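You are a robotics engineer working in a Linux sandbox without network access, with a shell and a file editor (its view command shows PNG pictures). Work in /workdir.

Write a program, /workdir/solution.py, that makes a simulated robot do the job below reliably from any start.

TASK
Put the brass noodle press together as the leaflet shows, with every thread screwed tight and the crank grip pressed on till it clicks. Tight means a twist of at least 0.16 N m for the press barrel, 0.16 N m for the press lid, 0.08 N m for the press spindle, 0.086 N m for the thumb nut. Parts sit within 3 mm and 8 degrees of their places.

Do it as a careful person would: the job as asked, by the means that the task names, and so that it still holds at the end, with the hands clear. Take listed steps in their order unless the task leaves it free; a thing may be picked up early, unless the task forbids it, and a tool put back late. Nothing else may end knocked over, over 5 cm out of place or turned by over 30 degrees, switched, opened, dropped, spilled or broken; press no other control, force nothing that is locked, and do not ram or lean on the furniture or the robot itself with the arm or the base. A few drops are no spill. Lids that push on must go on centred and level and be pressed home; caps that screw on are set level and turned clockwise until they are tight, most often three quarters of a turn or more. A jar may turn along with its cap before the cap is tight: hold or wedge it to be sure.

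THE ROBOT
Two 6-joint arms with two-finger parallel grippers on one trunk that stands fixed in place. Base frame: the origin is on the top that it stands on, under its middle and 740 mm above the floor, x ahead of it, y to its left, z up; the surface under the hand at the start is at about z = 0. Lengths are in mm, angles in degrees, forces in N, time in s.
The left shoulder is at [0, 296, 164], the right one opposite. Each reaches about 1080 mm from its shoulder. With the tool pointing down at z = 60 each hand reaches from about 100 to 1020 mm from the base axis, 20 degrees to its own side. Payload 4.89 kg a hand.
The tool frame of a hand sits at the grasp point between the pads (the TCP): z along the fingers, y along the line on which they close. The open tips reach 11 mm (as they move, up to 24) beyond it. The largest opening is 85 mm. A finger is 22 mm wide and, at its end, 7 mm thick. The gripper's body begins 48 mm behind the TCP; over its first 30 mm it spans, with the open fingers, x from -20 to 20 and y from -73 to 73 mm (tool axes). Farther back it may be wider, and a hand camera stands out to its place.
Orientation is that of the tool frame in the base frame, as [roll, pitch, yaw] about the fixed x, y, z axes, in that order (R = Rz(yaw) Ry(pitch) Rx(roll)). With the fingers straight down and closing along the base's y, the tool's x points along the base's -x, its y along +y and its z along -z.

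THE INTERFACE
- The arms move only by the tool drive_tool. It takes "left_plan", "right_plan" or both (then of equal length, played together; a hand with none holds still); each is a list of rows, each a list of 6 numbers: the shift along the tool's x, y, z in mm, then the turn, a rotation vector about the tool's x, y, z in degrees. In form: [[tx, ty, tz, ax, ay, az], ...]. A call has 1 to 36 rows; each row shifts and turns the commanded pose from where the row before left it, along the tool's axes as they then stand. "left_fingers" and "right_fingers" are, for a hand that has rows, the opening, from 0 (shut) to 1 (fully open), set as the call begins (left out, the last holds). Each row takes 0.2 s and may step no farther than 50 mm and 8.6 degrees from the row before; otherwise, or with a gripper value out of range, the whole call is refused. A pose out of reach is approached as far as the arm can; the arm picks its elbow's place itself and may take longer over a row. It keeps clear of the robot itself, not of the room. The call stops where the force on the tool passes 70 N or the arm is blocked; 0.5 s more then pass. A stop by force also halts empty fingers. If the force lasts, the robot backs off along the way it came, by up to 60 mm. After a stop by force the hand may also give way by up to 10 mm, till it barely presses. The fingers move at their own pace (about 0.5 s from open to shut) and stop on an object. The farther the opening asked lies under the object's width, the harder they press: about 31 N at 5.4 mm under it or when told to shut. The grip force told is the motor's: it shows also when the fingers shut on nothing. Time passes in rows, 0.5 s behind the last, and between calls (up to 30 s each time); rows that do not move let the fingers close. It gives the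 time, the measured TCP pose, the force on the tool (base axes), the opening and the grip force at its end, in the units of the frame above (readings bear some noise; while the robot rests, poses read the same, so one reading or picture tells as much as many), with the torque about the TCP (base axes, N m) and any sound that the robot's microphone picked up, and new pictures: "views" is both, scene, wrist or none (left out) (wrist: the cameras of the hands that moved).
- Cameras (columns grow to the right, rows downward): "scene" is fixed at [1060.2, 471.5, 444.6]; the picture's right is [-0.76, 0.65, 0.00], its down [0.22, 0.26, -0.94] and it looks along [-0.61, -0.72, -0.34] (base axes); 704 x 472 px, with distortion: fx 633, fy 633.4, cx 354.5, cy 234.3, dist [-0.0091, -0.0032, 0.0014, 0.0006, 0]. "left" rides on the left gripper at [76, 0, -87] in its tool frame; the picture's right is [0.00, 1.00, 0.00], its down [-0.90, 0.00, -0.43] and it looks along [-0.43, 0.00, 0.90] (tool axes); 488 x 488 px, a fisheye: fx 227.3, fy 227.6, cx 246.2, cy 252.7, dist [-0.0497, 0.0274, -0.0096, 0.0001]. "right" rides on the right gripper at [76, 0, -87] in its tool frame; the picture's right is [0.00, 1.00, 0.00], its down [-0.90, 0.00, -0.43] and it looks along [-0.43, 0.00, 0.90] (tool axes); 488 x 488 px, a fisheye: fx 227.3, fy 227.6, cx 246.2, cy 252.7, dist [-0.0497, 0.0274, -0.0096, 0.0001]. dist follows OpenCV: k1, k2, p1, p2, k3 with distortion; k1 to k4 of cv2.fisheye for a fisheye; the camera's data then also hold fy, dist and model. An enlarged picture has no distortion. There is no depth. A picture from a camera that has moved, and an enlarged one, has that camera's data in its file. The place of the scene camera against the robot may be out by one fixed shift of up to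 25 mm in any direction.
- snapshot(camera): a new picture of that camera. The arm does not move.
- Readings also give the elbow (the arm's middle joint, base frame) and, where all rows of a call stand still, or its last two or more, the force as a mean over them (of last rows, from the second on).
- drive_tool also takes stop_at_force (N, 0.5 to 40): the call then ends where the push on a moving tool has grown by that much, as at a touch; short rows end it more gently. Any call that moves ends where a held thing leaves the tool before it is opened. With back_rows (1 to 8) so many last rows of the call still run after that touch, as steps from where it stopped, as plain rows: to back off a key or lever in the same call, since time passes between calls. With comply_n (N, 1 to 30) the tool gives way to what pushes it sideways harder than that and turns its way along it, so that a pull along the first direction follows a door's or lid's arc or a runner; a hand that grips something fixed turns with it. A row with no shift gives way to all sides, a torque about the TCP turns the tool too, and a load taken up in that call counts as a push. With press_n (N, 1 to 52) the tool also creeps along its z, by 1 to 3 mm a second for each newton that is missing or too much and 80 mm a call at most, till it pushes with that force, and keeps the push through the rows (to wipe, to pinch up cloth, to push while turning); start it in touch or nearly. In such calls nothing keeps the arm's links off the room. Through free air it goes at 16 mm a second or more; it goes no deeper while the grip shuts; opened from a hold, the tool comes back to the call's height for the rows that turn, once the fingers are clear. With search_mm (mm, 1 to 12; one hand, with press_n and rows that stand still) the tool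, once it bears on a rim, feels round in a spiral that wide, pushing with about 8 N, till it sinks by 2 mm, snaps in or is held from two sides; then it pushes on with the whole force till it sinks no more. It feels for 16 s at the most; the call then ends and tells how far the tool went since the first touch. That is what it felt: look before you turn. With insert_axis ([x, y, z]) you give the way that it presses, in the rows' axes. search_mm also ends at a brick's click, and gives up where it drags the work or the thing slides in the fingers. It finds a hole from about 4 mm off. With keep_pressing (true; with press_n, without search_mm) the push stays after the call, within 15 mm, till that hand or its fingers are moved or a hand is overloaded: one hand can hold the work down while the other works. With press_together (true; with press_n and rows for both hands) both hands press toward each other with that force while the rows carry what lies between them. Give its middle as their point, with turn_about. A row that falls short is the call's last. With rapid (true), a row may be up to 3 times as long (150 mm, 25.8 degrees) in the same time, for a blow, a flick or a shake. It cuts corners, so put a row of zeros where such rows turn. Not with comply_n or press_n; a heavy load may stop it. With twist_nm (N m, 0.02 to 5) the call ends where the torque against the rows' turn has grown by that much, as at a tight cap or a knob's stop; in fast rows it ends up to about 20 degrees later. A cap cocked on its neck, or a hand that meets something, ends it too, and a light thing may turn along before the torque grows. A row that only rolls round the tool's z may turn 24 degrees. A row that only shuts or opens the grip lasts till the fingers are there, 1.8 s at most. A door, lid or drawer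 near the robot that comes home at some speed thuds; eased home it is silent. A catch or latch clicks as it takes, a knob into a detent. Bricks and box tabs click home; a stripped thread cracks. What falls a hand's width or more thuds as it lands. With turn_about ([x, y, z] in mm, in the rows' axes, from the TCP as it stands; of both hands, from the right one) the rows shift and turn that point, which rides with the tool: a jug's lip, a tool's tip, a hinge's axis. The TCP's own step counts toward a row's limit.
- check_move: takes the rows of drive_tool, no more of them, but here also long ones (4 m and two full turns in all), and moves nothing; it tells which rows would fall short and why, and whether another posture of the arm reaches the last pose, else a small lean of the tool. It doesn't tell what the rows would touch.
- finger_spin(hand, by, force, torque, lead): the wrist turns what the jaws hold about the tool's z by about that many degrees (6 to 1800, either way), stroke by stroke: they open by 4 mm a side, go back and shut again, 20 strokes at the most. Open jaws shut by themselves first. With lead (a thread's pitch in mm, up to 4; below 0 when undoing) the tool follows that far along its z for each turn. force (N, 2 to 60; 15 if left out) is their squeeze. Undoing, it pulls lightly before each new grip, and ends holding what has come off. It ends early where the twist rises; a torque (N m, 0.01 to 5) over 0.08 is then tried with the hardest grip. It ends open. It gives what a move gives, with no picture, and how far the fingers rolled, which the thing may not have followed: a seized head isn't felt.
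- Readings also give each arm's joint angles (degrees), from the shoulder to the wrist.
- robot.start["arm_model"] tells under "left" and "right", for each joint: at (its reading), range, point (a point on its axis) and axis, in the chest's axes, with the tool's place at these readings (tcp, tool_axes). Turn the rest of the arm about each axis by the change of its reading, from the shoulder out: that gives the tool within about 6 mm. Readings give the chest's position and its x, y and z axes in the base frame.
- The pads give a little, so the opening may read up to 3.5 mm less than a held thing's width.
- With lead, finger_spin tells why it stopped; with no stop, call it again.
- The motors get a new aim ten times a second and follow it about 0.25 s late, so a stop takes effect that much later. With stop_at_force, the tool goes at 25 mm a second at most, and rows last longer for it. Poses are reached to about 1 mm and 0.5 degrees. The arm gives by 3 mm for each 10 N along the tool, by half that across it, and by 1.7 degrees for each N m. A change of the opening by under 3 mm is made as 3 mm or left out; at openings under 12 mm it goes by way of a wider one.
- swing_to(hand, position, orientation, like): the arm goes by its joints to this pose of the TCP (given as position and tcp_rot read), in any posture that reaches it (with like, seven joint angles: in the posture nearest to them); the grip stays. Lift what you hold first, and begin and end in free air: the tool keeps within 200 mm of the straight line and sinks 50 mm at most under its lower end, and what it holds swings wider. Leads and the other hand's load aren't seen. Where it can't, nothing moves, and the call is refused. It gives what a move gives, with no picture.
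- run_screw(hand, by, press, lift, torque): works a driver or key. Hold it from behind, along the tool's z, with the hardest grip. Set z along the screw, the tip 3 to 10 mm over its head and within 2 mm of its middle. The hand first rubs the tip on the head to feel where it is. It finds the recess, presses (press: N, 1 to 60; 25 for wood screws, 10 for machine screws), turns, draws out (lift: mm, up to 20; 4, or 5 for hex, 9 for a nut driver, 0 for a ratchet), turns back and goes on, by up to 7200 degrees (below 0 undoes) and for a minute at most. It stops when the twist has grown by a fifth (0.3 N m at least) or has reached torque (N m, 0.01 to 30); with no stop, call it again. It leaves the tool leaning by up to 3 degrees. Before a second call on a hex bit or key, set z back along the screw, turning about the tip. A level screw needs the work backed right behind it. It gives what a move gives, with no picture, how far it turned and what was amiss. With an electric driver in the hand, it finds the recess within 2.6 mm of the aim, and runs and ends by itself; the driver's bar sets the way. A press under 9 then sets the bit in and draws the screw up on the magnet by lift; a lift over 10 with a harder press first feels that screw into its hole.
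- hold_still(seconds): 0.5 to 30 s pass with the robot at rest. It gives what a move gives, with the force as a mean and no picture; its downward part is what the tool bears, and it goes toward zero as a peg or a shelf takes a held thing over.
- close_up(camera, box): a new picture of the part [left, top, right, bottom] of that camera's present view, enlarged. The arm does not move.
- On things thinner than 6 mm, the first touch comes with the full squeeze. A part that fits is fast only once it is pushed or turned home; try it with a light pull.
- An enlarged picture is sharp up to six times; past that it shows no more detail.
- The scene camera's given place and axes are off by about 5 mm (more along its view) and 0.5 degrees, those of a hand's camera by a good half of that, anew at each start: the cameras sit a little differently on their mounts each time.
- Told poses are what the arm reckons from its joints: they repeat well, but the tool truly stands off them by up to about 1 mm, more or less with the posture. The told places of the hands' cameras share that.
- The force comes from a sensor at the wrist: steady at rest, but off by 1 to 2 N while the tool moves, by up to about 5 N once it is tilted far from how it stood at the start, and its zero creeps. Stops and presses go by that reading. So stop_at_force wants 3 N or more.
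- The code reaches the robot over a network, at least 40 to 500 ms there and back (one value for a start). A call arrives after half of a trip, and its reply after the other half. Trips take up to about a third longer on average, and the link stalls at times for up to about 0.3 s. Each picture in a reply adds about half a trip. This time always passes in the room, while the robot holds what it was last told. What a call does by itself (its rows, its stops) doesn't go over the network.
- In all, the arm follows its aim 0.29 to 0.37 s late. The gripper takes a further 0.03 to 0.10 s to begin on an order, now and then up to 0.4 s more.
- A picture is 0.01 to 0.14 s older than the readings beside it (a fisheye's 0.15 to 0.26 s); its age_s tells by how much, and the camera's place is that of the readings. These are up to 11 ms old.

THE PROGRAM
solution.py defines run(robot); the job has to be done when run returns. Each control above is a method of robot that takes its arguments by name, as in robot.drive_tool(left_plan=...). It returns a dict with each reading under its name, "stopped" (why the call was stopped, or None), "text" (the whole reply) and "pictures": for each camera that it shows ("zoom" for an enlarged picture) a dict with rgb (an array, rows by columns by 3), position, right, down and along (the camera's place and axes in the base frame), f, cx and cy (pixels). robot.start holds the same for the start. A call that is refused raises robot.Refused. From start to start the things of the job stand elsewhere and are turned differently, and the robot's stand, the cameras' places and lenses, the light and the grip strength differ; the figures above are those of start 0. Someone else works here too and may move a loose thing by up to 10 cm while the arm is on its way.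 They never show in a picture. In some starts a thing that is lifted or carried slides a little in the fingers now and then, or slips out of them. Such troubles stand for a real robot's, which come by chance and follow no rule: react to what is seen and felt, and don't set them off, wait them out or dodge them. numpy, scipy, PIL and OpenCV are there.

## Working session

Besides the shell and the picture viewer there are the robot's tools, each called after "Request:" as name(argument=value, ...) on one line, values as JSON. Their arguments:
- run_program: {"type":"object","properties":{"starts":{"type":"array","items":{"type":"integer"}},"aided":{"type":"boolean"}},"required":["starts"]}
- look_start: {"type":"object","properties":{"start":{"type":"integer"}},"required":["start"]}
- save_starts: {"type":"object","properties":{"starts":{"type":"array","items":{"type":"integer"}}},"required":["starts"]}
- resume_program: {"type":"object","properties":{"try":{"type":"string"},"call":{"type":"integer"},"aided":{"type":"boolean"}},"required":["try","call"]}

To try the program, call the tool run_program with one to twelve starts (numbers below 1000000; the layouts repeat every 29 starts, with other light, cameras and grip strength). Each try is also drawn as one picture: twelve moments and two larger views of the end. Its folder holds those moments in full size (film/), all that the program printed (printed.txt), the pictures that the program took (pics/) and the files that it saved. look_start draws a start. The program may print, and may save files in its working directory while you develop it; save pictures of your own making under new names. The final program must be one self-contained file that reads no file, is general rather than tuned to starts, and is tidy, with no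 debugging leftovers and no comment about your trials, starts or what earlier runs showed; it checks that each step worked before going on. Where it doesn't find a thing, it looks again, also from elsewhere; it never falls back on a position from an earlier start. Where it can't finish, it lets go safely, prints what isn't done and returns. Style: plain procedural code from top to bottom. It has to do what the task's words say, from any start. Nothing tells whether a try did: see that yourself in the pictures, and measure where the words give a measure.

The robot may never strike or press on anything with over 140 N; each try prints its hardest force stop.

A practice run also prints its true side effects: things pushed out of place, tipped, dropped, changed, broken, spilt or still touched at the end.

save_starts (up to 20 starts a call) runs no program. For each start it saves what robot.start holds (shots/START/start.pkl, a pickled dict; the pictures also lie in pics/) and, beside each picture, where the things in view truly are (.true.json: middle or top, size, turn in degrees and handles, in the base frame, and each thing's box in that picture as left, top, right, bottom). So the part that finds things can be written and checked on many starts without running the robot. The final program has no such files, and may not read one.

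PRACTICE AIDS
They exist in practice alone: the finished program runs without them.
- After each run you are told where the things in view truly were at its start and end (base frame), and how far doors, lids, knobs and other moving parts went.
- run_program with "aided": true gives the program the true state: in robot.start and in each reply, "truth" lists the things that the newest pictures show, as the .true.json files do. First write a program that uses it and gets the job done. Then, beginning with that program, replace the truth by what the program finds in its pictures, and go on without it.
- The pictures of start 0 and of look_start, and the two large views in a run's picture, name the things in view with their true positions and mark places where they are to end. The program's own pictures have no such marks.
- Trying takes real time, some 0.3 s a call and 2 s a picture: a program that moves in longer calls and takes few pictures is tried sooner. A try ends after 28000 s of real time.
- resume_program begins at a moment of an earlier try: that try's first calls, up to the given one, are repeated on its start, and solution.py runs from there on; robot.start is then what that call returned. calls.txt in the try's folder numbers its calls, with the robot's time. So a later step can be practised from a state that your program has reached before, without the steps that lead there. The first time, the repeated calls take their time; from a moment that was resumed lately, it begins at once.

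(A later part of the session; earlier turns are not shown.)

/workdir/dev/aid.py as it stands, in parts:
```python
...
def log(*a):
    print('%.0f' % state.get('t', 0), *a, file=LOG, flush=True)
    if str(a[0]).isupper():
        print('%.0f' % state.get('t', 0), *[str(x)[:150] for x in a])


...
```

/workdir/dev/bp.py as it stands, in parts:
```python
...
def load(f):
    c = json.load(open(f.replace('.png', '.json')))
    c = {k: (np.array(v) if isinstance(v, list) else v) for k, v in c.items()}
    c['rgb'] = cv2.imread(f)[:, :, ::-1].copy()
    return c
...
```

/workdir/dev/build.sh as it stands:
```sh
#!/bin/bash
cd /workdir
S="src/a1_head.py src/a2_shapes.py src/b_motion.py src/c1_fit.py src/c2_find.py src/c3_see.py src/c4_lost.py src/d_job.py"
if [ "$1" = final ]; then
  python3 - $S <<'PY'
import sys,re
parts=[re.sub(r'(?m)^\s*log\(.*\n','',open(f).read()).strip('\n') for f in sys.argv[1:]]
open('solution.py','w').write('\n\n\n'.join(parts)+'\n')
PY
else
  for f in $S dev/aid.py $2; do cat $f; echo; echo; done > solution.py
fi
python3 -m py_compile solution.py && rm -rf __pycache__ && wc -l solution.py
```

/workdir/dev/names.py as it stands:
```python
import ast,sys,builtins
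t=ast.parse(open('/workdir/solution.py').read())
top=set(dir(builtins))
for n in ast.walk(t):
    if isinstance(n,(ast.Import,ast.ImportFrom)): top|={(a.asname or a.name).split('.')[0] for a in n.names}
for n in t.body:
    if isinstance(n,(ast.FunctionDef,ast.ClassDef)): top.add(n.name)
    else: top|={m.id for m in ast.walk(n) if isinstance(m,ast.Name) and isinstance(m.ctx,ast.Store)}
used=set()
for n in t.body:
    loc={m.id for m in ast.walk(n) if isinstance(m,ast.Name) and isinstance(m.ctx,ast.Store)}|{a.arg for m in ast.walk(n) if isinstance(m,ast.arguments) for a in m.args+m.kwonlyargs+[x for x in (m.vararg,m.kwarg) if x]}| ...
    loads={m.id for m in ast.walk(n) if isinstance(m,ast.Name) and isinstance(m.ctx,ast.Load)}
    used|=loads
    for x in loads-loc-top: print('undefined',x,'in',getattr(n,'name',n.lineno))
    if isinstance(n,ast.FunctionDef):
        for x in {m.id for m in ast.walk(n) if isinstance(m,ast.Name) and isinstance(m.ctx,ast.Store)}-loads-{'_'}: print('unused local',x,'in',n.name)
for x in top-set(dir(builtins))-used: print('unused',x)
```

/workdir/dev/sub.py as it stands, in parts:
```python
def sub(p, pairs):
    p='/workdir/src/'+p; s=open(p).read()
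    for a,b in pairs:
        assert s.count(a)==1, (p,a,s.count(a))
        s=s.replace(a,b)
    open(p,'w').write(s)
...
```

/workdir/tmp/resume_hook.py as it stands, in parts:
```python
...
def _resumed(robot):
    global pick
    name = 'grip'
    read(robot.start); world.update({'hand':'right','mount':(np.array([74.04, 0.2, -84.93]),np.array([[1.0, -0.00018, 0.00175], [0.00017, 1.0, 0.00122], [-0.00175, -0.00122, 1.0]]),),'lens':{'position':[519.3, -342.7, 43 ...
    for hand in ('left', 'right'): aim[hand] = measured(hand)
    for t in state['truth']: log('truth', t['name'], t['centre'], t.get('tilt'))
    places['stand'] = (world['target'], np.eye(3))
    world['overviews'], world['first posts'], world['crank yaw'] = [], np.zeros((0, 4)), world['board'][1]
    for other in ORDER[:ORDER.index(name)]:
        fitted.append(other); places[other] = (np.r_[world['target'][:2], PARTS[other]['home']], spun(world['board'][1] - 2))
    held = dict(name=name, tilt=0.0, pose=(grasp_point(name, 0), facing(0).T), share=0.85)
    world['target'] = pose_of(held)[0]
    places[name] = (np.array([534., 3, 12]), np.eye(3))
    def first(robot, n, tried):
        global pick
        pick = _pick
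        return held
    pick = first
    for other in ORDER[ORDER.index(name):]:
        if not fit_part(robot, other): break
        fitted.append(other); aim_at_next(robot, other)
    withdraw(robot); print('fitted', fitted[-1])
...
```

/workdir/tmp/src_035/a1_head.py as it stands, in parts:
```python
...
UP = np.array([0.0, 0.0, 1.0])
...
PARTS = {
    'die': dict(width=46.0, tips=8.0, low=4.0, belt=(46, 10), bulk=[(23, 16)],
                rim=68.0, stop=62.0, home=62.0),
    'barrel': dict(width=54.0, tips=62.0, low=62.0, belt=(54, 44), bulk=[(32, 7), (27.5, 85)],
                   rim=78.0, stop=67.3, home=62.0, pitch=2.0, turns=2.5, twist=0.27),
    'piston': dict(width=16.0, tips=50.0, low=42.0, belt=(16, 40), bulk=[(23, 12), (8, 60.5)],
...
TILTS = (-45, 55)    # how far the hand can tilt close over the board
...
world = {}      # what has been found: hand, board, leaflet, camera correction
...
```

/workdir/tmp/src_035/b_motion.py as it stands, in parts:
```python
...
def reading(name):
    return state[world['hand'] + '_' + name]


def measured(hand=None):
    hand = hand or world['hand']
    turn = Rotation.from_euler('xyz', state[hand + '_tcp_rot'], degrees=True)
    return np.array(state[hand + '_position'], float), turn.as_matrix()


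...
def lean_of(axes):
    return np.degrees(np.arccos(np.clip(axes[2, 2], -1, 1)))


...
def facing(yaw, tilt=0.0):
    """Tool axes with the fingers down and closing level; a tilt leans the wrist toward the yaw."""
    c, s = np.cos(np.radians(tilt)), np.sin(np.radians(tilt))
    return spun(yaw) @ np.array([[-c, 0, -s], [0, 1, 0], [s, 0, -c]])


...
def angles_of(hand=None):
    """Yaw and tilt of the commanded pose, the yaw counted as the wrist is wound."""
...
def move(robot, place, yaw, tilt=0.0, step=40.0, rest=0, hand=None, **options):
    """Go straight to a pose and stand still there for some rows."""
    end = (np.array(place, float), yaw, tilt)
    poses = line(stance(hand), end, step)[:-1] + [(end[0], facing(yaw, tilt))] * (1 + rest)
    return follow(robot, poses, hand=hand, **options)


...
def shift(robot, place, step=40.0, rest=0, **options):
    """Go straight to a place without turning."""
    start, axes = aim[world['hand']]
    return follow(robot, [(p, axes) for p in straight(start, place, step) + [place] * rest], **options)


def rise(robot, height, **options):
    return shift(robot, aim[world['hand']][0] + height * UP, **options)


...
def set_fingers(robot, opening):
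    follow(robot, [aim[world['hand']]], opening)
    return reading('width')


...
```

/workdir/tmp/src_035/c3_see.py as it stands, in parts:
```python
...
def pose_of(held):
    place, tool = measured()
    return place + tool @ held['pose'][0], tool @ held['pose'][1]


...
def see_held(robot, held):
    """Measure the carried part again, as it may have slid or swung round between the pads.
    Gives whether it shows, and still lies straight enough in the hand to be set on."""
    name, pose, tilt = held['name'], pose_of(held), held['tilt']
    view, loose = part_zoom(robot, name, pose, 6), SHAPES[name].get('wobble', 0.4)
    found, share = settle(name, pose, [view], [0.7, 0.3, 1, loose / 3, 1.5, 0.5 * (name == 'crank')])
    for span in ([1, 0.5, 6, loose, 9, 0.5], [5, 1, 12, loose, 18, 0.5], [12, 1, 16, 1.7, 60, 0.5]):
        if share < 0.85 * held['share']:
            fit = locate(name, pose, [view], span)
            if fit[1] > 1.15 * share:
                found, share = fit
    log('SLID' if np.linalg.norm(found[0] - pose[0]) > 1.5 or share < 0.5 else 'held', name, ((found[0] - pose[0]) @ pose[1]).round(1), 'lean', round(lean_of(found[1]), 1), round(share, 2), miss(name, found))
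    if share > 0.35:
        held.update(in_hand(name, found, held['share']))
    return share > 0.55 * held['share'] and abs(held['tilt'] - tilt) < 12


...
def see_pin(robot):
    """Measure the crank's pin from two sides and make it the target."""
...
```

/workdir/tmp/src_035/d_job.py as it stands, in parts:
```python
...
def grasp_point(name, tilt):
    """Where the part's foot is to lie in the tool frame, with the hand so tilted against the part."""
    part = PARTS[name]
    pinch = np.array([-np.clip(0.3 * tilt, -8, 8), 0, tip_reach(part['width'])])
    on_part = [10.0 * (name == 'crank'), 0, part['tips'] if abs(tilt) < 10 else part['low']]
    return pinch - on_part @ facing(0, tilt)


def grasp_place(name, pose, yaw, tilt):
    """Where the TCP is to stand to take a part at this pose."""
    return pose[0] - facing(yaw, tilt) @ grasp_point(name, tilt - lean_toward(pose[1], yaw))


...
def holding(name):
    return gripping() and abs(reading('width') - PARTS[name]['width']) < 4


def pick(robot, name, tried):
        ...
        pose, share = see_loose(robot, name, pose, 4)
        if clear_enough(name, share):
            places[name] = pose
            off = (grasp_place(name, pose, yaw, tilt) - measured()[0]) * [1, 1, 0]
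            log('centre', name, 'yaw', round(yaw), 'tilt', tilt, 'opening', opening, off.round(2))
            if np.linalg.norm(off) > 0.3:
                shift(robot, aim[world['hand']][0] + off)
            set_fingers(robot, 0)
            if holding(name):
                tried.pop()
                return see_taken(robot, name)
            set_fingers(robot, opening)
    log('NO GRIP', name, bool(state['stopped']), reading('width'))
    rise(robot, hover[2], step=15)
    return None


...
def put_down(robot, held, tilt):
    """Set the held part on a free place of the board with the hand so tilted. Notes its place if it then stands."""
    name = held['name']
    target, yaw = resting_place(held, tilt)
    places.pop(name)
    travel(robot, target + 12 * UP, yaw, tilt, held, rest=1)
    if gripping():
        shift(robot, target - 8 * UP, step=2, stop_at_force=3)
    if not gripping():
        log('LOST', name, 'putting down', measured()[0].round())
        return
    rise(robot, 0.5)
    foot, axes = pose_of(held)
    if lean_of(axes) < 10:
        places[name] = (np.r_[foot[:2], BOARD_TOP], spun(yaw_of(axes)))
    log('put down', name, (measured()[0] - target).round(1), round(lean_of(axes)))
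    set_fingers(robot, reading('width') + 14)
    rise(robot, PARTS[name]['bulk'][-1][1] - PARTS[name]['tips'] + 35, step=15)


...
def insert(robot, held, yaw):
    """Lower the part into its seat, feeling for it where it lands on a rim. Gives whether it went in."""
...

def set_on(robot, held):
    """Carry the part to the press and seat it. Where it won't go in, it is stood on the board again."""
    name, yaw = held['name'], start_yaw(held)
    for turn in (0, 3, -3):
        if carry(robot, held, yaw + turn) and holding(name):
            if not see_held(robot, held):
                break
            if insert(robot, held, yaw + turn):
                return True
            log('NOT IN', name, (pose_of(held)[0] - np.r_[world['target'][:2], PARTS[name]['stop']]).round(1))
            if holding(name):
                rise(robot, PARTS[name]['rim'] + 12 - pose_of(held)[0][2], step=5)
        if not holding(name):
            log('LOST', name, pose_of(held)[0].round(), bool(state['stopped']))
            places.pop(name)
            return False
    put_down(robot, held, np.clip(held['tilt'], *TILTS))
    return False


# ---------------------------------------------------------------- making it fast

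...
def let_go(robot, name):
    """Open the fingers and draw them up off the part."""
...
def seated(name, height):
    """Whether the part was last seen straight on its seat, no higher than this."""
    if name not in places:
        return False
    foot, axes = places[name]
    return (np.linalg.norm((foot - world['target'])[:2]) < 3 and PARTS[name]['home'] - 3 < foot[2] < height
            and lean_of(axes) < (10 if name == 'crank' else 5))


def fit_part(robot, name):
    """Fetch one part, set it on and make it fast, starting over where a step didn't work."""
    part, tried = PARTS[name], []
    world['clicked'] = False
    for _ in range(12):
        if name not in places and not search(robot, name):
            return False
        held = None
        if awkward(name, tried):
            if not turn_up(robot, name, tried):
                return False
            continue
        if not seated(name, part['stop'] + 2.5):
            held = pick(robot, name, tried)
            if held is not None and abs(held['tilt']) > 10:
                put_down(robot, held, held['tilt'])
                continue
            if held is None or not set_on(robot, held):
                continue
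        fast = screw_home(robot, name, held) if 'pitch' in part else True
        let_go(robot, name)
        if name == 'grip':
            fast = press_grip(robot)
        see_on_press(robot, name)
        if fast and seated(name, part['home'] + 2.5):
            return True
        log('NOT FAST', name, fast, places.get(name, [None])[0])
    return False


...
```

```bash
cd /workdir; cut -c1-260 runs/038_start112/log.txt; cat > tmp/t21.py <<'E'
import sys; sys.path.insert(0,'/workdir/dev')
from lib import *
for e in load('/workdir/runs/'+sys.argv[1]):
    if e['method']=='drive_tool' and e['t']<float(sys.argv[2]):
        T={t['name'].split()[-1]:(t['centre'],t.get('foot_top_z'),t.get('tilt')) for t in e.get('truth') or []}
        print(e['t'],{k:v for k,v in e['kw'].items() if 'plan' not in k and 'axis' not in k},len(e['kw']['right_plan']),e['right_position'],e['right_wrist_force'],e['right_width'],T.get('grip'),T.get('stand'))
E
python3 tmp/t21.py 038_start112 630
```

```text
531 truth noodle die [565.0, -159.0, 70.0] 0
531 truth press piston [565.0, -159.0, 108.0] 0
531 truth press crank [566.0, -128.0, 194.0] 0
531 truth press barrel [565.0, -159.0, 105.0] 0
531 truth press lid [565.0, -159.0, 151.0] 0
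531 truth press spindle [565.0, -159.0, 170.0] 0
531 truth thumb nut [565.0, -159.0, 196.0] 0
531 truth crank grip [572.0, -94.0, 273.0] 3
531 truth press stand [565.0, -159.0, 40.0] 0
531 truth tambi press work board [555.0, -160.0, 20.0] 0
531 truth tambi press leaflet [239.0, -120.0, 133.0] 0
532 SLID grip [ 5.2 -0.  27.4] lean 3.8 0.65 err [ 2.3  0.7 -3.2] tilt 3
543    . {'stop_at_force': 4} stopped in row 13: the force on the tool changed by as much as was asked
543 down grip [0.52 0.18 4.98] [0.3, -1.1, 0.4]
546    . {'stop_at_force': 5} stopped in row 3: the force on the tool changed by as much as was asked
546 down grip [1.09 0.27 4.4 ] [-0.2, -2.2, 0.4]
563    . {'insert_axis': [-0.06101798587258866, -0.0, 0.9981366666945226], 'press_n': 8, 'search_mm': 3} the right tool went since the first touch: [2.6, 0.2, -0.3]
564    . {'stop_at_force': 5} stopped in row 3: the force on the tool changed by as much as was asked
564 NOT IN grip [3.4 0.2 3.9]
568 SLID grip [-2.   0.2  3.2] lean 6.5 0.7 err [-1.7 -0.3  1.3] tilt 6
575    . {'stop_at_force': 4} stopped in row 12: the force on the tool changed by as much as was asked
575 down grip [-0.63 -0.42  7.78] [1.5, -1.1, 1.5]
578    . {'stop_at_force': 5} stopped in row 3: the force on the tool changed by as much as was asked
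578 down grip [-0.52 -0.34  7.78] [0.5, -1.3, 2.0]
595    . {'insert_axis': [0.0451345538720507, -0.0, 0.9989809167580584], 'press_n': 8, 'search_mm': 3} the right tool went since the first touch: [2.6, 0.5, -0.2]
596    . {'stop_at_force': 5} stopped in row 3: the force on the tool changed by as much as was asked
596 NOT IN grip [ 1.9 -0.3  7.5]
600 held grip [ 0.2 -0.1  0. ] lean 0.7 0.77 err [ 0.4  0.5 -0.7] tilt 0
604    . {'stop_at_force': 4} stopped in row 8: the force on the tool changed by as much as was asked
604 down grip [ 0.96 -0.06 16.28] [2.1, -1.9, -1.2]
607    . {'stop_at_force': 5} stopped in row 4: the force on the tool changed by as much as was asked
607 down grip [0.54 0.03 7.27] [0.6, -0.7, 0.2]
624    . {'insert_axis': [-0.0, -0.0, 1.0], 'press_n': 8, 'search_mm': 3} the right tool went since the first touch: [2.7, 0.7, 0.0]
625    . {'stop_at_force': 5} stopped in row 3: the force on the tool changed by as much as was asked
625 NOT IN grip [3.1 0.6 7.3]
627 rest grip 8.9 [ 432. -125.   28.] 18 0 from 18 0
632    . {'stop_at_force': 3} stopped in row 4: the force on the tool changed by as much as was asked
633 put down grip [0.7 1.7 8.6] 2
637 loose grip [ 434.4 -121.6   12.2] 0.86 err [-0.6  0.4  0.2] tilt 0
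640 loose grip [ 434.7 -121.7   11.9] 0.84 err [-0.3  0.3 -0.1] tilt 0
640 centre grip yaw 22 tilt 0 opening 38.6 [-0.19 -0.67 -0.  ]
642 taken grip 0.79 lean 0.3 in tool [-0.1   0.23 46.55]
646 held grip [ 0.2 -0.1 -0.2] lean 0.5 0.77 err [-0.1  0.  -0.4] tilt 0
650    . {'stop_at_force': 4} stopped in row 5: the force on the tool changed by as much as was asked
650 down grip [ 0.24 -0.1  20.11] [-0.3, -0.4, 1.0]
651 down grip [ 0.34 -0.05 19.91] [-0.8, -0.5, 7.0]
657    . {'insert_axis': [-0.0, -0.0, 1.0], 'press_n': 8, 'search_mm': 3} the right tool went since the first touch: [3.0, -0.3, -20.7] / stopped in row 5: it sank and bears again, or is held from two sides; the commanded pose is now the measured one
664    . {'stop_at_force': 4} stopped in row 9: the force on the tool changed by as much as was asked
666    . {'press_n': 27} heard: snap
666 pressed 27 [568.9 -94.4 250.8] True
672 on press grip [ 2.94 -0.56 -0.34] lean 0.0 0.78
672 target [568.7  -94.95 221.44] 89.30000000000001
532.5 {} 4 [568.3, -95.1, 268.2] [0.3, -0.5, -0.1] 20.7 ([571.0, -94.0, 274.0], [253.0, 294.0], 3) ([565.0, -159.0, 40.0], [12.0, 68.0], 0)
539.6 {'stop_at_force': 4} 14 [564.9, -96.4, 232.7] [0.7, -0.6, 0.3] 20.7 ([568.0, -95.0, 238.0], [216.0, 259.0], 7) ([565.0, -159.0, 40.0], [12.0, 68.0], 0)
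542.8 {'stop_at_force': 4} 16 [565.3, -96.2, 212.6] [0.3, -1.1, 0.4] 20.7 ([569.0, -95.0, 218.0], [197.0, 239.0], 6) ([565.0, -159.0, 40.0], [12.0, 68.0], 0)
544.5 {'press_n': 7} 5 [565.5, -95.9, 212.2] [0.5, -2.5, 6.3] 20.7 ([569.0, -95.0, 217.0], [196.0, 239.0], 6) ([565.0, -159.0, 40.0], [12.0, 68.0], 0)
545.8 {'stop_at_force': 5} 4 [565.8, -96.1, 212.0] [-0.2, -2.2, 0.4] 20.7 ([569.0, -95.0, 217.0], [196.0, 239.0], 6) ([565.0, -159.0, 40.0], [12.0, 68.0], 0)
563.1 {'press_n': 8, 'search_mm': 3} 5 [568.2, -95.7, 211.4] [-3.7, -3.4, 9.1] 20.7 ([572.0, -94.0, 217.0], [195.0, 238.0], 6) ([565.0, -159.0, 40.0], [12.0, 68.0], 0)
564.2 {'stop_at_force': 5} 3 [568.1, -96.1, 211.5] [0.5, -3.8, 0.8] 20.7 ([571.0, -95.0, 217.0], [195.0, 238.0], 6) ([565.0, -159.0, 40.0], [12.0, 68.0], 0)
566.1 {} 6 [568.5, -94.9, 241.1] [0.7, -0.2, -0.7] 20.7 ([572.0, -93.0, 246.0], [225.0, 268.0], 6) ([565.0, -160.0, 40.0], [12.0, 68.0], 0)
567.7 {} 4 [565.5, -95.3, 240.8] [0.4, -0.4, -0.5] 20.7 ([569.0, -94.0, 246.0], [224.0, 267.0], 6) ([565.0, -160.0, 40.0], [12.0, 68.0], 0)
572.1 {'stop_at_force': 4} 6 [565.4, -96.7, 229.3] [-0.3, -1.0, 0.3] 20.7 ([568.0, -95.0, 235.0], [215.0, 255.0], 0) ([565.0, -160.0, 40.0], [12.0, 68.0], 0)
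575.0 {'stop_at_force': 4} 16 [564.8, -97.0, 211.9] [1.5, -1.1, 1.5] 20.7 ([568.0, -96.0, 217.0], [197.0, 237.0], 0) ([565.0, -160.0, 40.0], [12.0, 68.0], 0)
576.7 {'press_n': 7} 5 [564.9, -96.9, 211.7] [-0.2, -0.8, 7.4] 20.7 ([568.0, -96.0, 217.0], [197.0, 237.0], 0) ([565.0, -160.0, 40.0], [12.0, 68.0], 0)
577.9 {'stop_at_force': 5} 5 [564.9, -96.9, 211.9] [0.5, -1.3, 2.0] 20.7 ([568.0, -96.0, 217.0], [197.0, 237.0], 0) ([565.0, -160.0, 40.0], [12.0, 68.0], 0)
595.2 {'press_n': 8, 'search_mm': 3} 5 [567.5, -96.6, 211.5] [-3.5, -2.0, 7.1] 20.7 ([571.0, -95.0, 217.0], [197.0, 237.0], 1) ([565.0, -159.0, 40.0], [12.0, 68.0], 0)
596.4 {'stop_at_force': 5} 5 [567.3, -96.7, 211.6] [-0.6, -0.7, 1.7] 20.7 ([570.0, -95.0, 217.0], [197.0, 237.0], 1) ([565.0, -159.0, 40.0], [12.0, 68.0], 0)
598.4 {} 6 [567.7, -97.0, 236.8] [0.3, -0.4, -0.8] 20.7 ([571.0, -96.0, 243.0], [222.0, 263.0], 0) ([565.0, -159.0, 40.0], [12.0, 68.0], 0)
599.9 {} 4 [565.8, -96.9, 237.5] [0.5, -0.5, -0.9] 20.7 ([569.0, -96.0, 243.0], [223.0, 263.0], 0) ([565.0, -159.0, 40.0], [12.0, 68.0], 0)
601.6 {'stop_at_force': 4} 4 [565.2, -95.3, 228.4] [0.0, -0.9, 0.5] 20.7 ([569.0, -94.0, 234.0], [213.0, 254.0], 2) ([565.0, -159.0, 40.0], [12.0, 68.0], 0)
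603.7 {'stop_at_force': 4} 15 [566.6, -96.2, 220.5] [2.1, -1.9, -1.2] 20.7 ([570.0, -95.0, 226.0], [205.0, 246.0], 2) ([565.0, -159.0, 40.0], [12.0, 68.0], 0)
605.4 {'press_n': 7} 5 [566.2, -96.1, 211.4] [0.8, -0.7, 1.8] 20.7 ([569.0, -95.0, 217.0], [196.0, 237.0], 2) ([565.0, -159.0, 40.0], [12.0, 68.0], 0)
606.7 {'stop_at_force': 5} 5 [566.2, -96.1, 211.5] [0.6, -0.7, 0.2] 20.7 ([569.0, -95.0, 217.0], [197.0, 237.0], 2) ([565.0, -159.0, 40.0], [12.0, 68.0], 0)
624.0 {'press_n': 8, 'search_mm': 3} 5 [568.9, -95.2, 211.4] [-2.3, -3.2, 7.4] 20.7 ([572.0, -94.0, 217.0], [196.0, 237.0], 2) ([565.0, -159.0, 40.0], [12.0, 69.0], 0)
625.2 {'stop_at_force': 5} 5 [568.8, -95.6, 211.5] [-0.8, -3.5, 0.6] 20.7 ([572.0, -95.0, 217.0], [196.0, 237.0], 2) ([565.0, -159.0, 40.0], [12.0, 68.0], 0)
627.1 {} 6 [569.3, -94.9, 236.7] [0.7, -0.1, -0.2] 20.7 ([572.0, -94.0, 242.0], [222.0, 262.0], 2) ([565.0, -159.0, 40.0], [12.0, 68.0], 0)
```

```bash
cd /workdir; for r in runs/01[6-9]_* runs/02* runs/03*; do [ -f $r/log.txt ] || continue; h=$(tail -c 6000 $r/solution.py | grep -c "DROPS\|swivel\|_drop"); grep -H "SLID\|NOT IN" $r/log.txt | sed "s/runs\///; s/\/log.txt:/ h$h /" | cut -c1-110; done | grep " h0 " | head -70; echo; grep -h "down grip" runs/01[6-9]_*/log.txt runs/02*/log.txt runs/03[0-7]*/log.txt | grep -v put | awk '{print}' | python3 -c "
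import sys,re,numpy as np
A=np.array([[float(x) for x in re.findall(r'-?\d+\.?\d*',l)[1:7]] for l in sys.stdin])
print(len(A),'high',(A[:,2]>1.2).sum(),'lateral force pct',np.percentile(np.hypot(A[:,3],A[:,4]),[50,90,100]).round(1))"; grep -h "on press grip" runs/01[6-9]_*/log.txt runs/02*/log.txt runs/03[0-7]*/log.txt | python3 -c "
import sys,re,numpy as np
A=np.array([[float(x) for x in re.findall(r'-?\d+\.?\d*(?:e-?\d+)?',l)[1:4]] for l in sys.stdin]); print(len(A),np.sort(np.hypot(A[:,0],A[:,1]))[-12:].round(1))"
```

```text
016_start3 h0 539 SLID grip [-0.2  0.  -0.3] 2
016_start8 h0 63 SLID barrel [-1.7 -0.9 -0.3] 0
016_start8 h0 158 SLID lid [-2.2 -0.4  0.1] 0
016_start8 h0 226 SLID spindle [-1.6 -1.5  0.1] 1
016_start8 h0 462 SLID grip [-0.  -1.2 -0.1] 2
017_start12 h0 223 SLID spindle [-0.9  0.6 -0.2] 3
017_start12 h0 330 SLID crank [-0.3 -0.1  2.4] 4
017_start12 h0 453 SLID grip [-0.4 -1.2  0.1] 3
017_start18 h0 184 SLID piston [ 0.7 -0.8  2.8] 1
017_start18 h0 320 SLID spindle [ 0.6 -0.5 -0.2] 4
017_start18 h0 442 SLID crank [ 0.2 -0.2  3.1] 4
017_start18 h0 478 SLID nut [ 0.4 -0.4  0.4] 3
017_start19 h0 217 SLID spindle [ 0.7 -0.6  0.1] 4
017_start19 h0 465 SLID grip [ 0.5 -0.5  0.2] 4
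017_start5 h0 250 SLID spindle [-0.1  0.   0.1] 4
018_start12 h0 191 SLID lid [ 0.2  0.2 -6.2] lean 0.2 0.78 2
018_start12 h0 411 SLID nut [ 0.2 -0.  -3.5] lean 0.2 0.58 2
019_start30 h0 378 NOT IN crank [ 0.3  0.6 26.7]
019_start34 h0 255 SLID spindle [-0.1  0.2 -0.4] lean 0.4 0.5 1
020_start45 h0 364 SLID crank [ 1.1  0.4 -1.5] lean 1.0 0.8 2
020_start67 h0 234 SLID spindle [ 0.2  1.  -5.3] lean 0.3 0.61 2
020_start70 h0 48 SLID die [ 0.3 -0.4 -4.9] lean 0.3 0.93 2
020_start70 h0 305 SLID spindle [ 0.2 -0.3 -3.7] lean 0.5 0.74 2
029_start32 h0 519 SLID crank [ 0.5  0.6 -1.5] lean 3.1 0.79 2
029_start58 h0 77 SLID barrel [ 0.2  0.3 -6.8] lean 0.1 0.76 2
029_start63 h0 366 SLID crank [ 1.5 -0.2 -2. ] lean 1.6 0.82 2
029_start64 h0 89 SLID barrel [ 0.2  0.  -4.7] lean 0.4 0.82 2
029_start65 h0 91 SLID barrel [-26.3  -1.    5.1] lean 17.6 0.21 3
029_start73 h0 567 SLID grip [-0.1 -3.6  1.1] lean 6.7 0.75 2
034_start20 h0 315 SLID piston [ 0.4  0.  -2.2] lean 0.4 0.8 err [-0.1  0.3  0.5] tilt 0
038_start112 h0 532 SLID grip [ 5.2 -0.  27.4] lean 3.8 0.65 err [ 2.3  0.7 -3.2] tilt 3
038_start112 h0 564 NOT IN grip [3.4 0.2 3.9]
038_start112 h0 568 SLID grip [-2.   0.2  3.2] lean 6.5 0.7 err [-1.7 -0.3  1.3] tilt 6
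038_start112 h0 596 NOT IN grip [ 1.9 -0.3  7.5]
038_start112 h0 625 NOT IN grip [3.1 0.6 7.3]

65 high 5 lateral force pct [0.6 1.6 3. ]
64 [0.7 0.7 0.7 0.7 0.8 0.8 0.8 0.9 1.3 1.9 3.8 6.8]
```

```bash
cd /workdir; for r in runs/01[6-9]_* runs/02* runs/03[0-7]*; do [ -f $r/log.txt ] || continue; n=$(grep "down grip" $r/log.txt | grep -vc put); if [ $n -gt 1 ] || grep "on press grip" $r/log.txt | grep -q "\[ *-\?[1-9]\.\|[0-9] \+-\?[1-9]\.[0-9]* \+-\?[0-9]"; then echo "== $r"; awk '/ pin /{f=1} f' $r/log.txt | grep -v "loose\|spots\|centre" | cut -c1-175 | tail -22; fi; done
```

```text
== runs/018_start12
504 pin [468.7 -20.6 210. ] 0.8 134.1
504 target [468.67 -20.6  209.99] 135.05341298881638
511 taken grip 0.65 lean 1.5 in tool [-0.2   0.88 45.74]
515 held grip [-0.3  1.   0.2] lean 3.2 0.82 1
520    . {'stop_at_force': 4} stopped in row 14: the force on the tool changed by as much as was asked
520 down grip [0.25 0.31 3.55] [0.1, 0.3, 0.8]
523    . {'stop_at_force': 5} stopped in row 3: the force on the tool changed by as much as was asked
523 down grip [0.05 0.81 0.05] [0.3, 1.1, 1.6]
530    . {'stop_at_force': 4} stopped in row 9: the force on the tool changed by as much as was asked
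532    . {'press_n': 27} heard: snap
532 pressed 27 [469.4 -20.9 251.5] True
538 on press grip [ 0.34 -0.2  -0.  ] lean 0.1 0.79
538 target [468.67 -20.6  209.99] 135.05341298881638
== runs/019_start29
509 pin [566.9 -95.3 208.1] 0.73 89.3
509 target [566.91 -95.26 208.13] 88.7686958174168
520 taken grip 0.8 lean 1.1 in tool [ 0.32  0.58 46.6 ]
526 held grip [0.2 0.1 0. ] lean 1.5 0.77 1
532    . {'stop_at_force': 4} stopped in row 14: the force on the tool changed by as much as was asked
532 down grip [-0.2  -0.57  2.53] [0.8, -2.3, -0.4]
534 down grip [ 0.31 -0.02 -0.57] [-0.4, -1.9, 7.3]
541    . {'stop_at_force': 4} stopped in row 8: the force on the tool changed by as much as was asked
544    . {'press_n': 27} heard: snap
544 pressed 27 [566.6 -95.3 250.9] True
551 on press grip [ 0.3  -0.84 -0.52] lean 0.2 0.8
551 target [566.91 -95.26 208.13] 88.7686958174168
== runs/020_start47
521 pin [567.  -95.7 209.7] 0.78 88.3
521 target [566.98 -95.68 209.71] 89.0461760942027
530 taken grip 0.78 lean 0.4 in tool [-0.33  0.16 46.55]
534    . {} heard: thud / stopped in row 12: the held thing left the tool; the commanded pose is now the measured one
534 LOST grip [567. -96. 268.] foot [567. -95. 222.] stopped in row 12 (right hand): the held thing left the tool; the commanded pose is now the measured one
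539 on press grip [-0.16  6.8  11.59] lean 7.2 0.19
565 SURVEY missing ['grip']
== runs/026_start13
968 pin [565.5 -95.5 209.5] 0.81 89.3
968 target [565.53 -95.52 209.51] 89.31922660317966
978 taken grip 0.81 lean 0.5 in tool [ 0.46  0.49 45.34]
981 drop grip [563. -17. 222.]
982    . {'right_fingers': 0.36117647058823527} heard: thud
988 on press grip [1.15 1.49 0.24] lean 7.1 0.2
1013 fallen grip [563. -17.  12.] 0 0.81 0
1035 taken grip 0.81 lean 0.4 in tool [-0.13 -0.28 45.4 ]
1038 drop grip [562. -20. 221.]
1039    . {'right_fingers': 0.36117647058823527} heard: thud
1044 on press grip [-0.07  3.79  9.41] lean 7.5 0.22
1070 fallen grip [563. -20.  12.] 0 0.8 0
1096 taken grip 0.81 lean 0.8 in tool [ 0.36  0.37 45.85]
1099 held grip [-0.3  0.   0.1] lean 0.8 0.78 1
1106    . {'stop_at_force': 4} stopped in row 15: the force on the tool changed by as much as was asked
1106 down grip [0.25 0.02 0.15] [0.1, 0.2, 0.5]
1113    . {'stop_at_force': 4} stopped in row 8: the force on the tool changed by as much as was asked
1116    . {'press_n': 27} heard: snap
1116 pressed 27 [565.9 -95.  251.1] True
1122 on press grip [0.08 0.06 0.05] lean 0.1 0.77
1122 target [565.53 -95.52 209.51] 89.31922660317966
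== runs/029_start64
497 pin [566.3 -94.1 209. ] 0.7 88.2
497 target [566.29 -94.12 208.97] 87.75173455499495
505 taken grip 0.83 lean 0.4 in tool [-9.00e-02  4.00e-02  4.63e+01]
509 held grip [-0.2 -0.  -0.2] lean 0.2 0.78 1
514    . {'stop_at_force': 4} stopped in row 11: the force on the tool changed by as much as was asked
514 down grip [-0.04 -1.15  8.72] [0.9, -2.1, -1.2]
515 down grip [ 0.06 -0.75  0.42] [0.5, -2.7, 0.5]
522    . {'stop_at_force': 4} stopped in row 9: the force on the tool changed by as much as was asked
525    . {'press_n': 27} heard: snap
525 pressed 27 [566.4 -93.  250.8] True
531 on press grip [ 0.38 -1.29 -0.23] lean 0.1 0.78
531 target [566.29 -94.12 208.97] 87.75173455499495
== runs/029_start73
553 pin [565.9 -95.4 209.2] 0.78 89.1
553 target [565.93 -95.38 209.17] 89.17469172610453
563 taken grip 0.81 lean 0.4 in tool [ 0.68 -0.16 45.26]
567 SLID grip [-0.1 -3.6  1.1] lean 6.7 0.75 2
572    . {'stop_at_force': 4} stopped in row 10: the force on the tool changed by as much as was asked
572 down grip [ 0.01 -0.7   9.22] [2.2, -2.0, 0.8]
575    . {'stop_at_force': 5} stopped in row 3: the force on the tool changed by as much as was asked
575 down grip [ 0.28 -0.92  8.42] [2.0, -2.1, 0.0]
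588    . {'insert_axis': [-0.0, -0.0, 1.0], 'press_n': 8, 'search_mm': 3} the right tool went since the first touch: [2.0, -2.7, -8.2] / stopped in row 5: it sank and bears ag
595    . {'stop_at_force': 4} stopped in row 9: the force on the tool changed by as much as was asked
598    . {'press_n': 27} heard: snap
598 pressed 27 [566.2 -94.3 251. ] True
604 on press grip [ 0.78 -0.08 -0.46] lean 0.1 0.6
604 target [565.93 -95.38 209.17] 89.17469172610453
```

```bash
cd /workdir; cat > tmp/t22.py <<'E'
import sys,collections,re; sys.path.insert(0,'/workdir/dev')
from lib import *
F=collections.defaultdict(list); S=collections.Counter()
for rn in sorted(glob.glob('/workdir/runs/034_*')+glob.glob('/workdir/runs/037_*')+glob.glob('/workdir/runs/038_*')+glob.glob('/workdir/runs/029_start7*')):
    prev=None
    for e in load(rn):
        if e['tag'].startswith('see_held') and prev: F[e['tag']].append(prev['right_wrist_force'][2])
        for l in e['text'].split('\n'):
            if 'snap' in l or 'click' in l: S[e['method'],l[:80]]+=1
        if e['method']=='drive_tool': prev=e
for k,v in F.items(): print(k,np.round([min(v),np.median(v),max(v)],1))
print(S)
E
python3 tmp/t22.py
```

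```text
see_held die [-1.2 -0.7  0. ]
see_held barrel [-3.1 -2.2 -1.5]
see_held piston [-1.1 -0.3  0.3]
see_held lid [-2.6 -1.3 -1.1]
see_held spindle [-2.1 -0.4  0.4]
see_held crank [-2.  -1.1 -0.4]
see_held nut [-1.1 -0.6  0.5]
see_held grip [-0.9 -0.   0.3]
Counter({('drive_tool', 'heard: snap'): 13})
```

```bash
cd /workdir; python3 - <<'E'
import sys; sys.path.insert(0,'dev')
from sub import *
sub('c3_see.py',[("""    Gives whether it shows, and still lies straight enough in the hand to be set on.\"\"\"""",
"""    Gives whether it shows, and still lies straight enough in the hand and far enough out of it to be set on.\"\"\""""),
("""    return share > 0.55 * held['share'] and abs(held['tilt'] - tilt) < 12
""","""    deeper = (grasp_point(name, tilt) - held['pose'][0])[2]
    return share > 0.55 * held['share'] and abs(held['tilt'] - tilt) < 12 and deeper < 6
""")])
sub('d_job.py',[("shift(robot, target - 8 * UP, step=2, stop_at_force=3)","shift(robot, target - 30 * UP, step=2, stop_at_force=3)"),
("""def set_on(robot, held):
""","""def caught(robot, held):
    \"\"\"Draw the held part up out of its seat, if it is there, in steps too short to lift the press from its blocks.
    Gives whether it sticks.\"\"\"
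    part, foot = PARTS[held['name']], pose_of(held)[0]
    if np.linalg.norm((foot - world['target'])[:2]) < 10 and foot[2] > part['home'] - 8:
        for _ in np.arange(foot[2], part['rim'] + 6, 4):
            rise(robot, 4)
            log('  draw', held['name'], pose_of(held)[0].round(1), reading('wrist_force'))
            if reading('wrist_force')[2] < -4.5:
                rise(robot, -4)
                log('CAUGHT', held['name'])
                return True
    return False


def set_on(robot, held):
"""),
("""            if insert(robot, held, yaw + turn):
                return True
""","""            if insert(robot, held, yaw + turn) or caught(robot, held):
                return True
"""),
("""            if holding(name):
                rise(robot, PARTS[name]['rim'] + 12 - pose_of(held)[0][2], step=5)
""",""),
("""    put_down(robot, held, np.clip(held['tilt'], *TILTS))
    return False
""","""    put_down(robot, held, np.clip(held['tilt'], *TILTS))
    if name == 'grip':
        see_pin(robot)
    return False
"""),
("""            if held is None or not set_on(robot, held):
""","""            if held is None or not (caught(robot, held) or set_on(robot, held)):
"""),
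("""    return (np.linalg.norm((foot - world['target'])[:2]) < 3 and PARTS[name]['home'] - 3 < foot[2] < height
            and lean_of(axes) < (10 if name == 'crank' else 5))
""","""    return (np.linalg.norm((foot - world['target'])[:2]) < (8 if name == 'grip' else 3)
            and PARTS[name]['home'] - 3 < foot[2] < height and lean_of(axes) < (10 if name == 'crank' else 5))
""")])
E
sed -i "s/    pick = first/    pick = first; places['nut'] = (np.array([565., -159.3, 187.6]), np.eye(3))/" tmp/resume_hook.py; dev/build.sh dev tmp/resume_hook.py
```

```text
1801 solution.py
```

Request:
resume_program(try="036_start112", call=305, aided=true)

```text
start 112: the program ran to its end; ended at 607 s after 36 calls; force stops 0; side effects: none; picture: runs/039_start112/film.png
truly, at the start (base frame, mm): noodle die middle [647.0, -410.0, 20.0], turned 0.0 degrees; press piston middle [472.0, -460.0, 42.0], turned 140.0 degrees; press crank middle [635.0, 31.0, 36.0], turned 90.0 degrees; press barrel middle [518.0, -279.0, 55.0], turned -79.0 degrees; press lid middle [423.0, -152.0, 26.0], turned -65.0 degrees; press spindle middle [719.0, 84.0, 42.0], turned -67.0 degrees; thumb nut middle [567.0, 92.0, 20.0], turned 99.0 degrees; crank grip middle [534.0, 3.0, 32.0], turned 117.0 degrees; press stand middle [565.0, -160.0, 40.0], turned 90.0 degrees; tambi press work board middle [555.0, -160.0, 20.0], turned 90.0 degrees; tambi press leaflet middle [239.0, -120.0, 133.0], turned 93.0 degrees
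truly, at the end (base frame, mm): press crank middle [567.0, -128.0, 194.0], turned 86.0 degrees; press barrel middle [565.0, -159.0, 105.0], turned -89.0 degrees; press lid middle [565.0, -159.0, 151.0], turned 83.0 degrees; press spindle middle [565.0, -159.0, 170.0], turned -3.0 degrees; thumb nut middle [565.0, -159.0, 196.0], turned 138.0 degrees; crank grip middle [569.0, -96.0, 208.0], turned 101.0 degrees; press stand middle [565.0, -159.0, 40.0], turned 90.0 degrees; tambi press work board middle [555.0, -160.0, 20.0], turned 90.0 degrees; tambi press leaflet middle [239.0, -120.0, 133.0], turned 93.0 degrees
532 SLID grip [ 5.2 -0.  27.5] lean 3.7 0.65 err [ 2.2  0.7 -3. ] tilt 3
563 SLID grip [ 0.1 -2.6  1.2] lean 4.4 0.77 err [ 0.8 -1.1  0.3] tilt 5
fitted grip
```

```bash
cd /workdir; grep -v truth runs/039_start112/log.txt | cut -c1-200
cat >> tmp/resume_hook.py <<'E'

_see_held = see_held
COUNT = [0]
def see_held(robot, held):
    ok = _see_held(robot, held)
    COUNT[0] += 1
    return ok or COUNT[0] <= 1
_press_grip = press_grip
def press_grip(robot):
    done = _press_grip(robot)
    yaw = angles_of()[0]
    foot = np.r_[world['target'][:2], 188]
    move(robot, grasp_place('grip', (foot, np.eye(3)), yaw, 0) + 30 * UP, yaw, opening=40, rest=3)
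    rise(robot, -30, step=5); set_fingers(robot, 0)
    held = dict(name='grip', tilt=0.0, pose=(grasp_point('grip', 0), facing(0).T), share=0.85)
    log('TEST caught', caught(robot, held), measured()[0], reading('wrist_force'))
    let_go(robot, 'grip')
    return done
E
dev/build.sh dev tmp/resume_hook.py
```

```text
532 SLID grip [ 5.2 -0.  27.5] lean 3.7 0.65 err [ 2.2  0.7 -3. ] tilt 3
532 rest grip 9.7 [ 432. -125.   31.] 20 3 from 20 0
541    . {'stop_at_force': 3} stopped in row 5: the force on the tool changed by as much as was asked
542 put down grip [ 0.3 -0.3  5.5] 0
551 pin [567.6 -95.  209. ] 0.75 86.6
555 loose grip [ 432.9 -123.6   11.7] 0.87 err [-0.1  0.4 -0.3] tilt 0
558 loose grip [ 433.  -124.    11.8] 0.84 err [ 0.  -0.  -0.2] tilt 0
558 centre grip yaw 22 tilt 0 opening 38.6 [0.02 0.05 0.  ]
559 taken grip 0.81 lean 0.3 in tool [ 0.3   0.13 45.43]
563 SLID grip [ 0.1 -2.6  1.2] lean 4.4 0.77 err [ 0.8 -1.1  0.3] tilt 5
568    . {'stop_at_force': 4} stopped in row 13: the force on the tool changed by as much as was asked
568 down grip [ 0.42 -1.01  4.97] [0.5, -1.6, 0.8]
571    . {'stop_at_force': 5} stopped in row 4: the force on the tool changed by as much as was asked
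571 down grip [ 0.63 -0.54  3.26] [0.7, -3.0, -0.3]
589    . {'insert_axis': [-0.0, -0.0, 1.0], 'press_n': 8, 'search_mm': 3} the right tool went since the first touch: [0.1, -0.5, -4.0]
596    . {'stop_at_force': 4} stopped in row 9: the force on the tool changed by as much as was asked
599    . {'press_n': 27} heard: snap
599 pressed 27 [568.  -94.7 250.8] True
605 on press grip [ 1.14 -0.48 -0.06] lean 0.0 0.75
605 target [567.61 -95.03 208.96] 89.30000000000001
1819 solution.py
```

Request:
resume_program(try="036_start112", call=305, aided=true)

```text
start 112: the program ran to its end; ended at 592 s after 28 calls; force stops 0; side effects: none; picture: runs/040_start112/film.png
truly, at the start (base frame, mm): noodle die middle [647.0, -410.0, 20.0], turned 0.0 degrees; press piston middle [472.0, -460.0, 42.0], turned 140.0 degrees; press crank middle [635.0, 31.0, 36.0], turned 90.0 degrees; press barrel middle [518.0, -279.0, 55.0], turned -79.0 degrees; press lid middle [423.0, -152.0, 26.0], turned -65.0 degrees; press spindle middle [719.0, 84.0, 42.0], turned -67.0 degrees; thumb nut middle [567.0, 92.0, 20.0], turned 99.0 degrees; crank grip middle [534.0, 3.0, 32.0], turned 117.0 degrees; press stand middle [565.0, -160.0, 40.0], turned 90.0 degrees; tambi press work board middle [555.0, -160.0, 20.0], turned 90.0 degrees; tambi press leaflet middle [239.0, -120.0, 133.0], turned 93.0 degrees
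truly, at the end (base frame, mm): press crank middle [567.0, -128.0, 194.0], turned 86.0 degrees; press barrel middle [565.0, -159.0, 105.0], turned -90.0 degrees; press lid middle [565.0, -159.0, 151.0], turned 83.0 degrees; press spindle middle [565.0, -159.0, 170.0], turned -3.0 degrees; thumb nut middle [565.0, -159.0, 196.0], turned 138.0 degrees; crank grip middle [569.0, -96.0, 208.0], turned 100.0 degrees; press stand middle [565.0, -159.0, 40.0], turned 90.0 degrees; tambi press work board middle [555.0, -160.0, 20.0], turned 90.0 degrees; tambi press leaflet middle [239.0, -120.0, 133.0], turned 93.0 degrees
532 SLID grip [ 5.2 -0.  27.5] lean 3.7 0.65 err [ 2.2  0.7 -3. ] tilt 3
565 CAUGHT grip
582 CAUGHT grip
fitted grip
```

```bash
cd /workdir; grep -v truth runs/040_start112/log.txt | cut -c1-200;  python3 tmp/t21.py 040_start112 630 | tail -17 | cut -c1-200
```

```text
532 SLID grip [ 5.2 -0.  27.5] lean 3.7 0.65 err [ 2.2  0.7 -3. ] tilt 3
541    . {'stop_at_force': 4} stopped in row 8: the force on the tool changed by as much as was asked
541 down grip [ 0.67  0.4  14.33] [0.8, -1.2, -0.3]
544    . {'stop_at_force': 5} stopped in row 4: the force on the tool changed by as much as was asked
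544 down grip [0.52 0.35 4.45] [0.0, -0.3, 0.3]
562    . {'insert_axis': [-0.059552441135107013, -0.0, 0.9982251783815361], 'press_n': 8, 'search_mm': 3} the right tool went since the first touch: [1.4, -0.1, -0.5]
563    . {'stop_at_force': 5} stopped in row 3: the force on the tool changed by as much as was asked
564   draw grip [570.  -95.1 193.4] [3.6, -1.0, -6.5]
565 CAUGHT grip
572    . {'stop_at_force': 4} stopped in row 9: the force on the tool changed by as much as was asked
575    . {'press_n': 27} heard: snap
575 pressed 27 [568.7 -94.7 250.9] True
582   draw grip [568.8 -95.7 189. ] [1.1, -1.7, -7.2]
582 CAUGHT grip
582 TEST caught True [569.  -95.7 234.6] [0.1, -0.5, 1.2]
590 on press grip [ 0.3  -0.12 -0.42] lean 0.0 0.77
590 target [568.6  -95.35 221.44] 89.30000000000001
564.9 {} 1 [565.8, -96.2, 211.7] [3.0, -3.1, -1.4] 20.7 ([569.0, -95.0, 217.0], [196.0, 238.0], 6) ([565.0, -159.0, 40.0], [12.0, 68.0], 0)
566.0 {'right_fingers': 0.3835294117647059} 1 [565.8, -96.2, 211.7] [0.8, -0.1, -0.3] 32.5 ([568.0, -96.0, 209.0], [189.0, 229.0], 0) ([565.0, -159.0, 40.0], [12.0, 68.0], 0)
568.1 {} 7 [565.6, -95.9, 278.3] [0.6, -0.6, -0.3] 32.5 ([568.0, -96.0, 209.0], [189.0, 229.0], 0) ([565.0, -159.0, 40.0], [12.0, 68.0], 0)
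569.6 {'right_fingers': 0.0} 4 [567.9, -95.3, 264.7] [0.7, -0.3, 0.0] 0.0 ([568.0, -96.0, 209.0], [189.0, 229.0], 0) ([565.0, -159.0, 40.0], [12.0, 68.0], 0)
572.0 {'stop_at_force': 4} 9 [568.2, -95.1, 252.6] [0.2, -0.1, 1.4] 0.0 ([568.0, -95.0, 209.0], [189.0, 229.0], 0) ([565.0, -159.0, 40.0], [12.0, 68.0], 0)
574.7 {'press_n': 27} 10 [568.7, -94.7, 250.9] [-2.7, -2.0, 26.7] 0.0 ([569.0, -95.0, 207.0], [187.0, 227.0], 1) ([565.0, -159.0, 40.0], [12.0, 68.0], 0)
576.0 {} 2 [567.7, -95.2, 267.4] [-0.3, -0.5, -0.4] 0.0 ([569.0, -96.0, 208.0], [188.0, 228.0], 0) ([565.0, -159.0, 40.0], [12.0, 68.0], 0)
577.5 {'right_fingers': 0.47058823529411764} 4 [568.8, -95.0, 264.6] [0.3, -0.5, -0.1] 40.0 ([569.0, -96.0, 208.0], [188.0, 228.0], 0) ([565.0, -159.0, 40.0], [12.0, 68.0], 0)
579.5 {} 6 [569.0, -94.8, 234.5] [0.3, -0.4, 0.0] 40.0 ([569.0, -96.0, 208.0], [188.0, 228.0], 0) ([565.0, -159.0, 40.0], [12.0, 68.0], 0)
580.6 {'right_fingers': 0.0} 1 [569.0, -95.6, 234.6] [0.6, -1.4, 0.2] 22.4 ([569.0, -96.0, 208.0], [188.0, 228.0], 0) ([565.0, -159.0, 40.0], [12.0, 68.0], 0)
581.5 {} 1 [568.9, -95.9, 234.9] [1.1, -1.7, -7.2] 22.4 ([569.0, -96.0, 208.0], [188.0, 228.0], 0) ([565.0, -159.0, 40.0], [12.0, 68.0], 0)
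582.4 {} 1 [569.0, -95.7, 234.6] [0.1, -0.5, 1.2] 22.4 ([569.0, -96.0, 208.0], [188.0, 228.0], 0) ([565.0, -159.0, 40.0], [12.0, 68.0], 0)
583.6 {'right_fingers': 0.3835294117647059} 1 [569.0, -95.7, 234.6] [0.2, -0.5, 0.1] 32.8 ([569.0, -96.0, 208.0], [188.0, 228.0], 0) ([565.0, -159.0, 40.0], [12.0, 68.0], 0)
585.3 {} 5 [568.8, -95.5, 278.7] [-0.7, -0.7, -0.4] 32.8 ([569.0, -96.0, 208.0], [188.0, 228.0], 0) ([565.0, -159.0, 40.0], [12.0, 68.0], 0)
587.2 {'right_fingers': 1.0} 6 [569.1, -95.5, 273.6] [0.4, -0.6, -0.5] 85.1 ([569.0, -96.0, 208.0], [188.0, 228.0], 0) ([565.0, -159.0, 40.0], [12.0, 68.0], 0)
590.0 {'right_fingers': 1.0} 10 [567.9, -95.3, 273.6] [0.7, -0.9, -0.3] 85.1 ([569.0, -96.0, 208.0], [188.0, 228.0], 0) ([565.0, -159.0, 40.0], [12.0, 68.0], 0)
591.8 {} 4 [568.2, -95.4, 340.5] [-0.3, -0.6, -0.3] 85.1 ([569.0, -96.0, 208.0], [188.0, 228.0], 0) ([565.0, -159.0, 40.0], [12.0, 68.0], 0)
```

```bash
cd /workdir; dev/build.sh final; python3 dev/names.py; awk 'length>120' solution.py; grep -n " log(\|truth\|open(\|miss(" solution.py; cp solution.py tmp/final_041.py; cp -r src tmp/src_041; diff tmp/final_035.py solution.py
```

```text
1648 solution.py
unused run
845c845
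<     Gives whether it shows, and still lies straight enough in the hand to be set on."""
---
>     Gives whether it shows, and still lies straight enough in the hand and far enough out of it to be set on."""
856c856,857
<     return share > 0.55 * held['share'] and abs(held['tilt'] - tilt) < 12
---
>     deeper = (grasp_point(name, tilt) - held['pose'][0])[2]
>     return share > 0.55 * held['share'] and abs(held['tilt'] - tilt) < 12 and deeper < 6
1342c1343
<         shift(robot, target - 8 * UP, step=2, stop_at_force=3)
---
>         shift(robot, target - 30 * UP, step=2, stop_at_force=3)
1453a1455,1467
> def caught(robot, held):
>     """Draw the held part up out of its seat, if it is there, in steps too short to lift the press from its blocks.
>     Gives whether it sticks."""
>     part, foot = PARTS[held['name']], pose_of(held)[0]
>     if np.linalg.norm((foot - world['target'])[:2]) < 10 and foot[2] > part['home'] - 8:
>         for _ in np.arange(foot[2], part['rim'] + 6, 4):
>             rise(robot, 4)
>             if reading('wrist_force')[2] < -4.5:
>                 rise(robot, -4)
>                 return True
>     return False
> 
> 
1461c1475
<             if insert(robot, held, yaw + turn):
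---
>             if insert(robot, held, yaw + turn) or caught(robot, held):
1463,1464d1476
<             if holding(name):
<                 rise(robot, PARTS[name]['rim'] + 12 - pose_of(held)[0][2], step=5)
1468a1481,1482
>     if name == 'grip':
>         see_pin(robot)
1563,1564c1577,1578
<     return (np.linalg.norm((foot - world['target'])[:2]) < 3 and PARTS[name]['home'] - 3 < foot[2] < height
<             and lean_of(axes) < (10 if name == 'crank' else 5))
---
>     return (np.linalg.norm((foot - world['target'])[:2]) < (8 if name == 'grip' else 3)
>             and PARTS[name]['home'] - 3 < foot[2] < height and lean_of(axes) < (10 if name == 'crank' else 5))
1584c1598
<             if held is None or not set_on(robot, held):
---
>             if held is None or not (caught(robot, held) or set_on(robot, held)):
```

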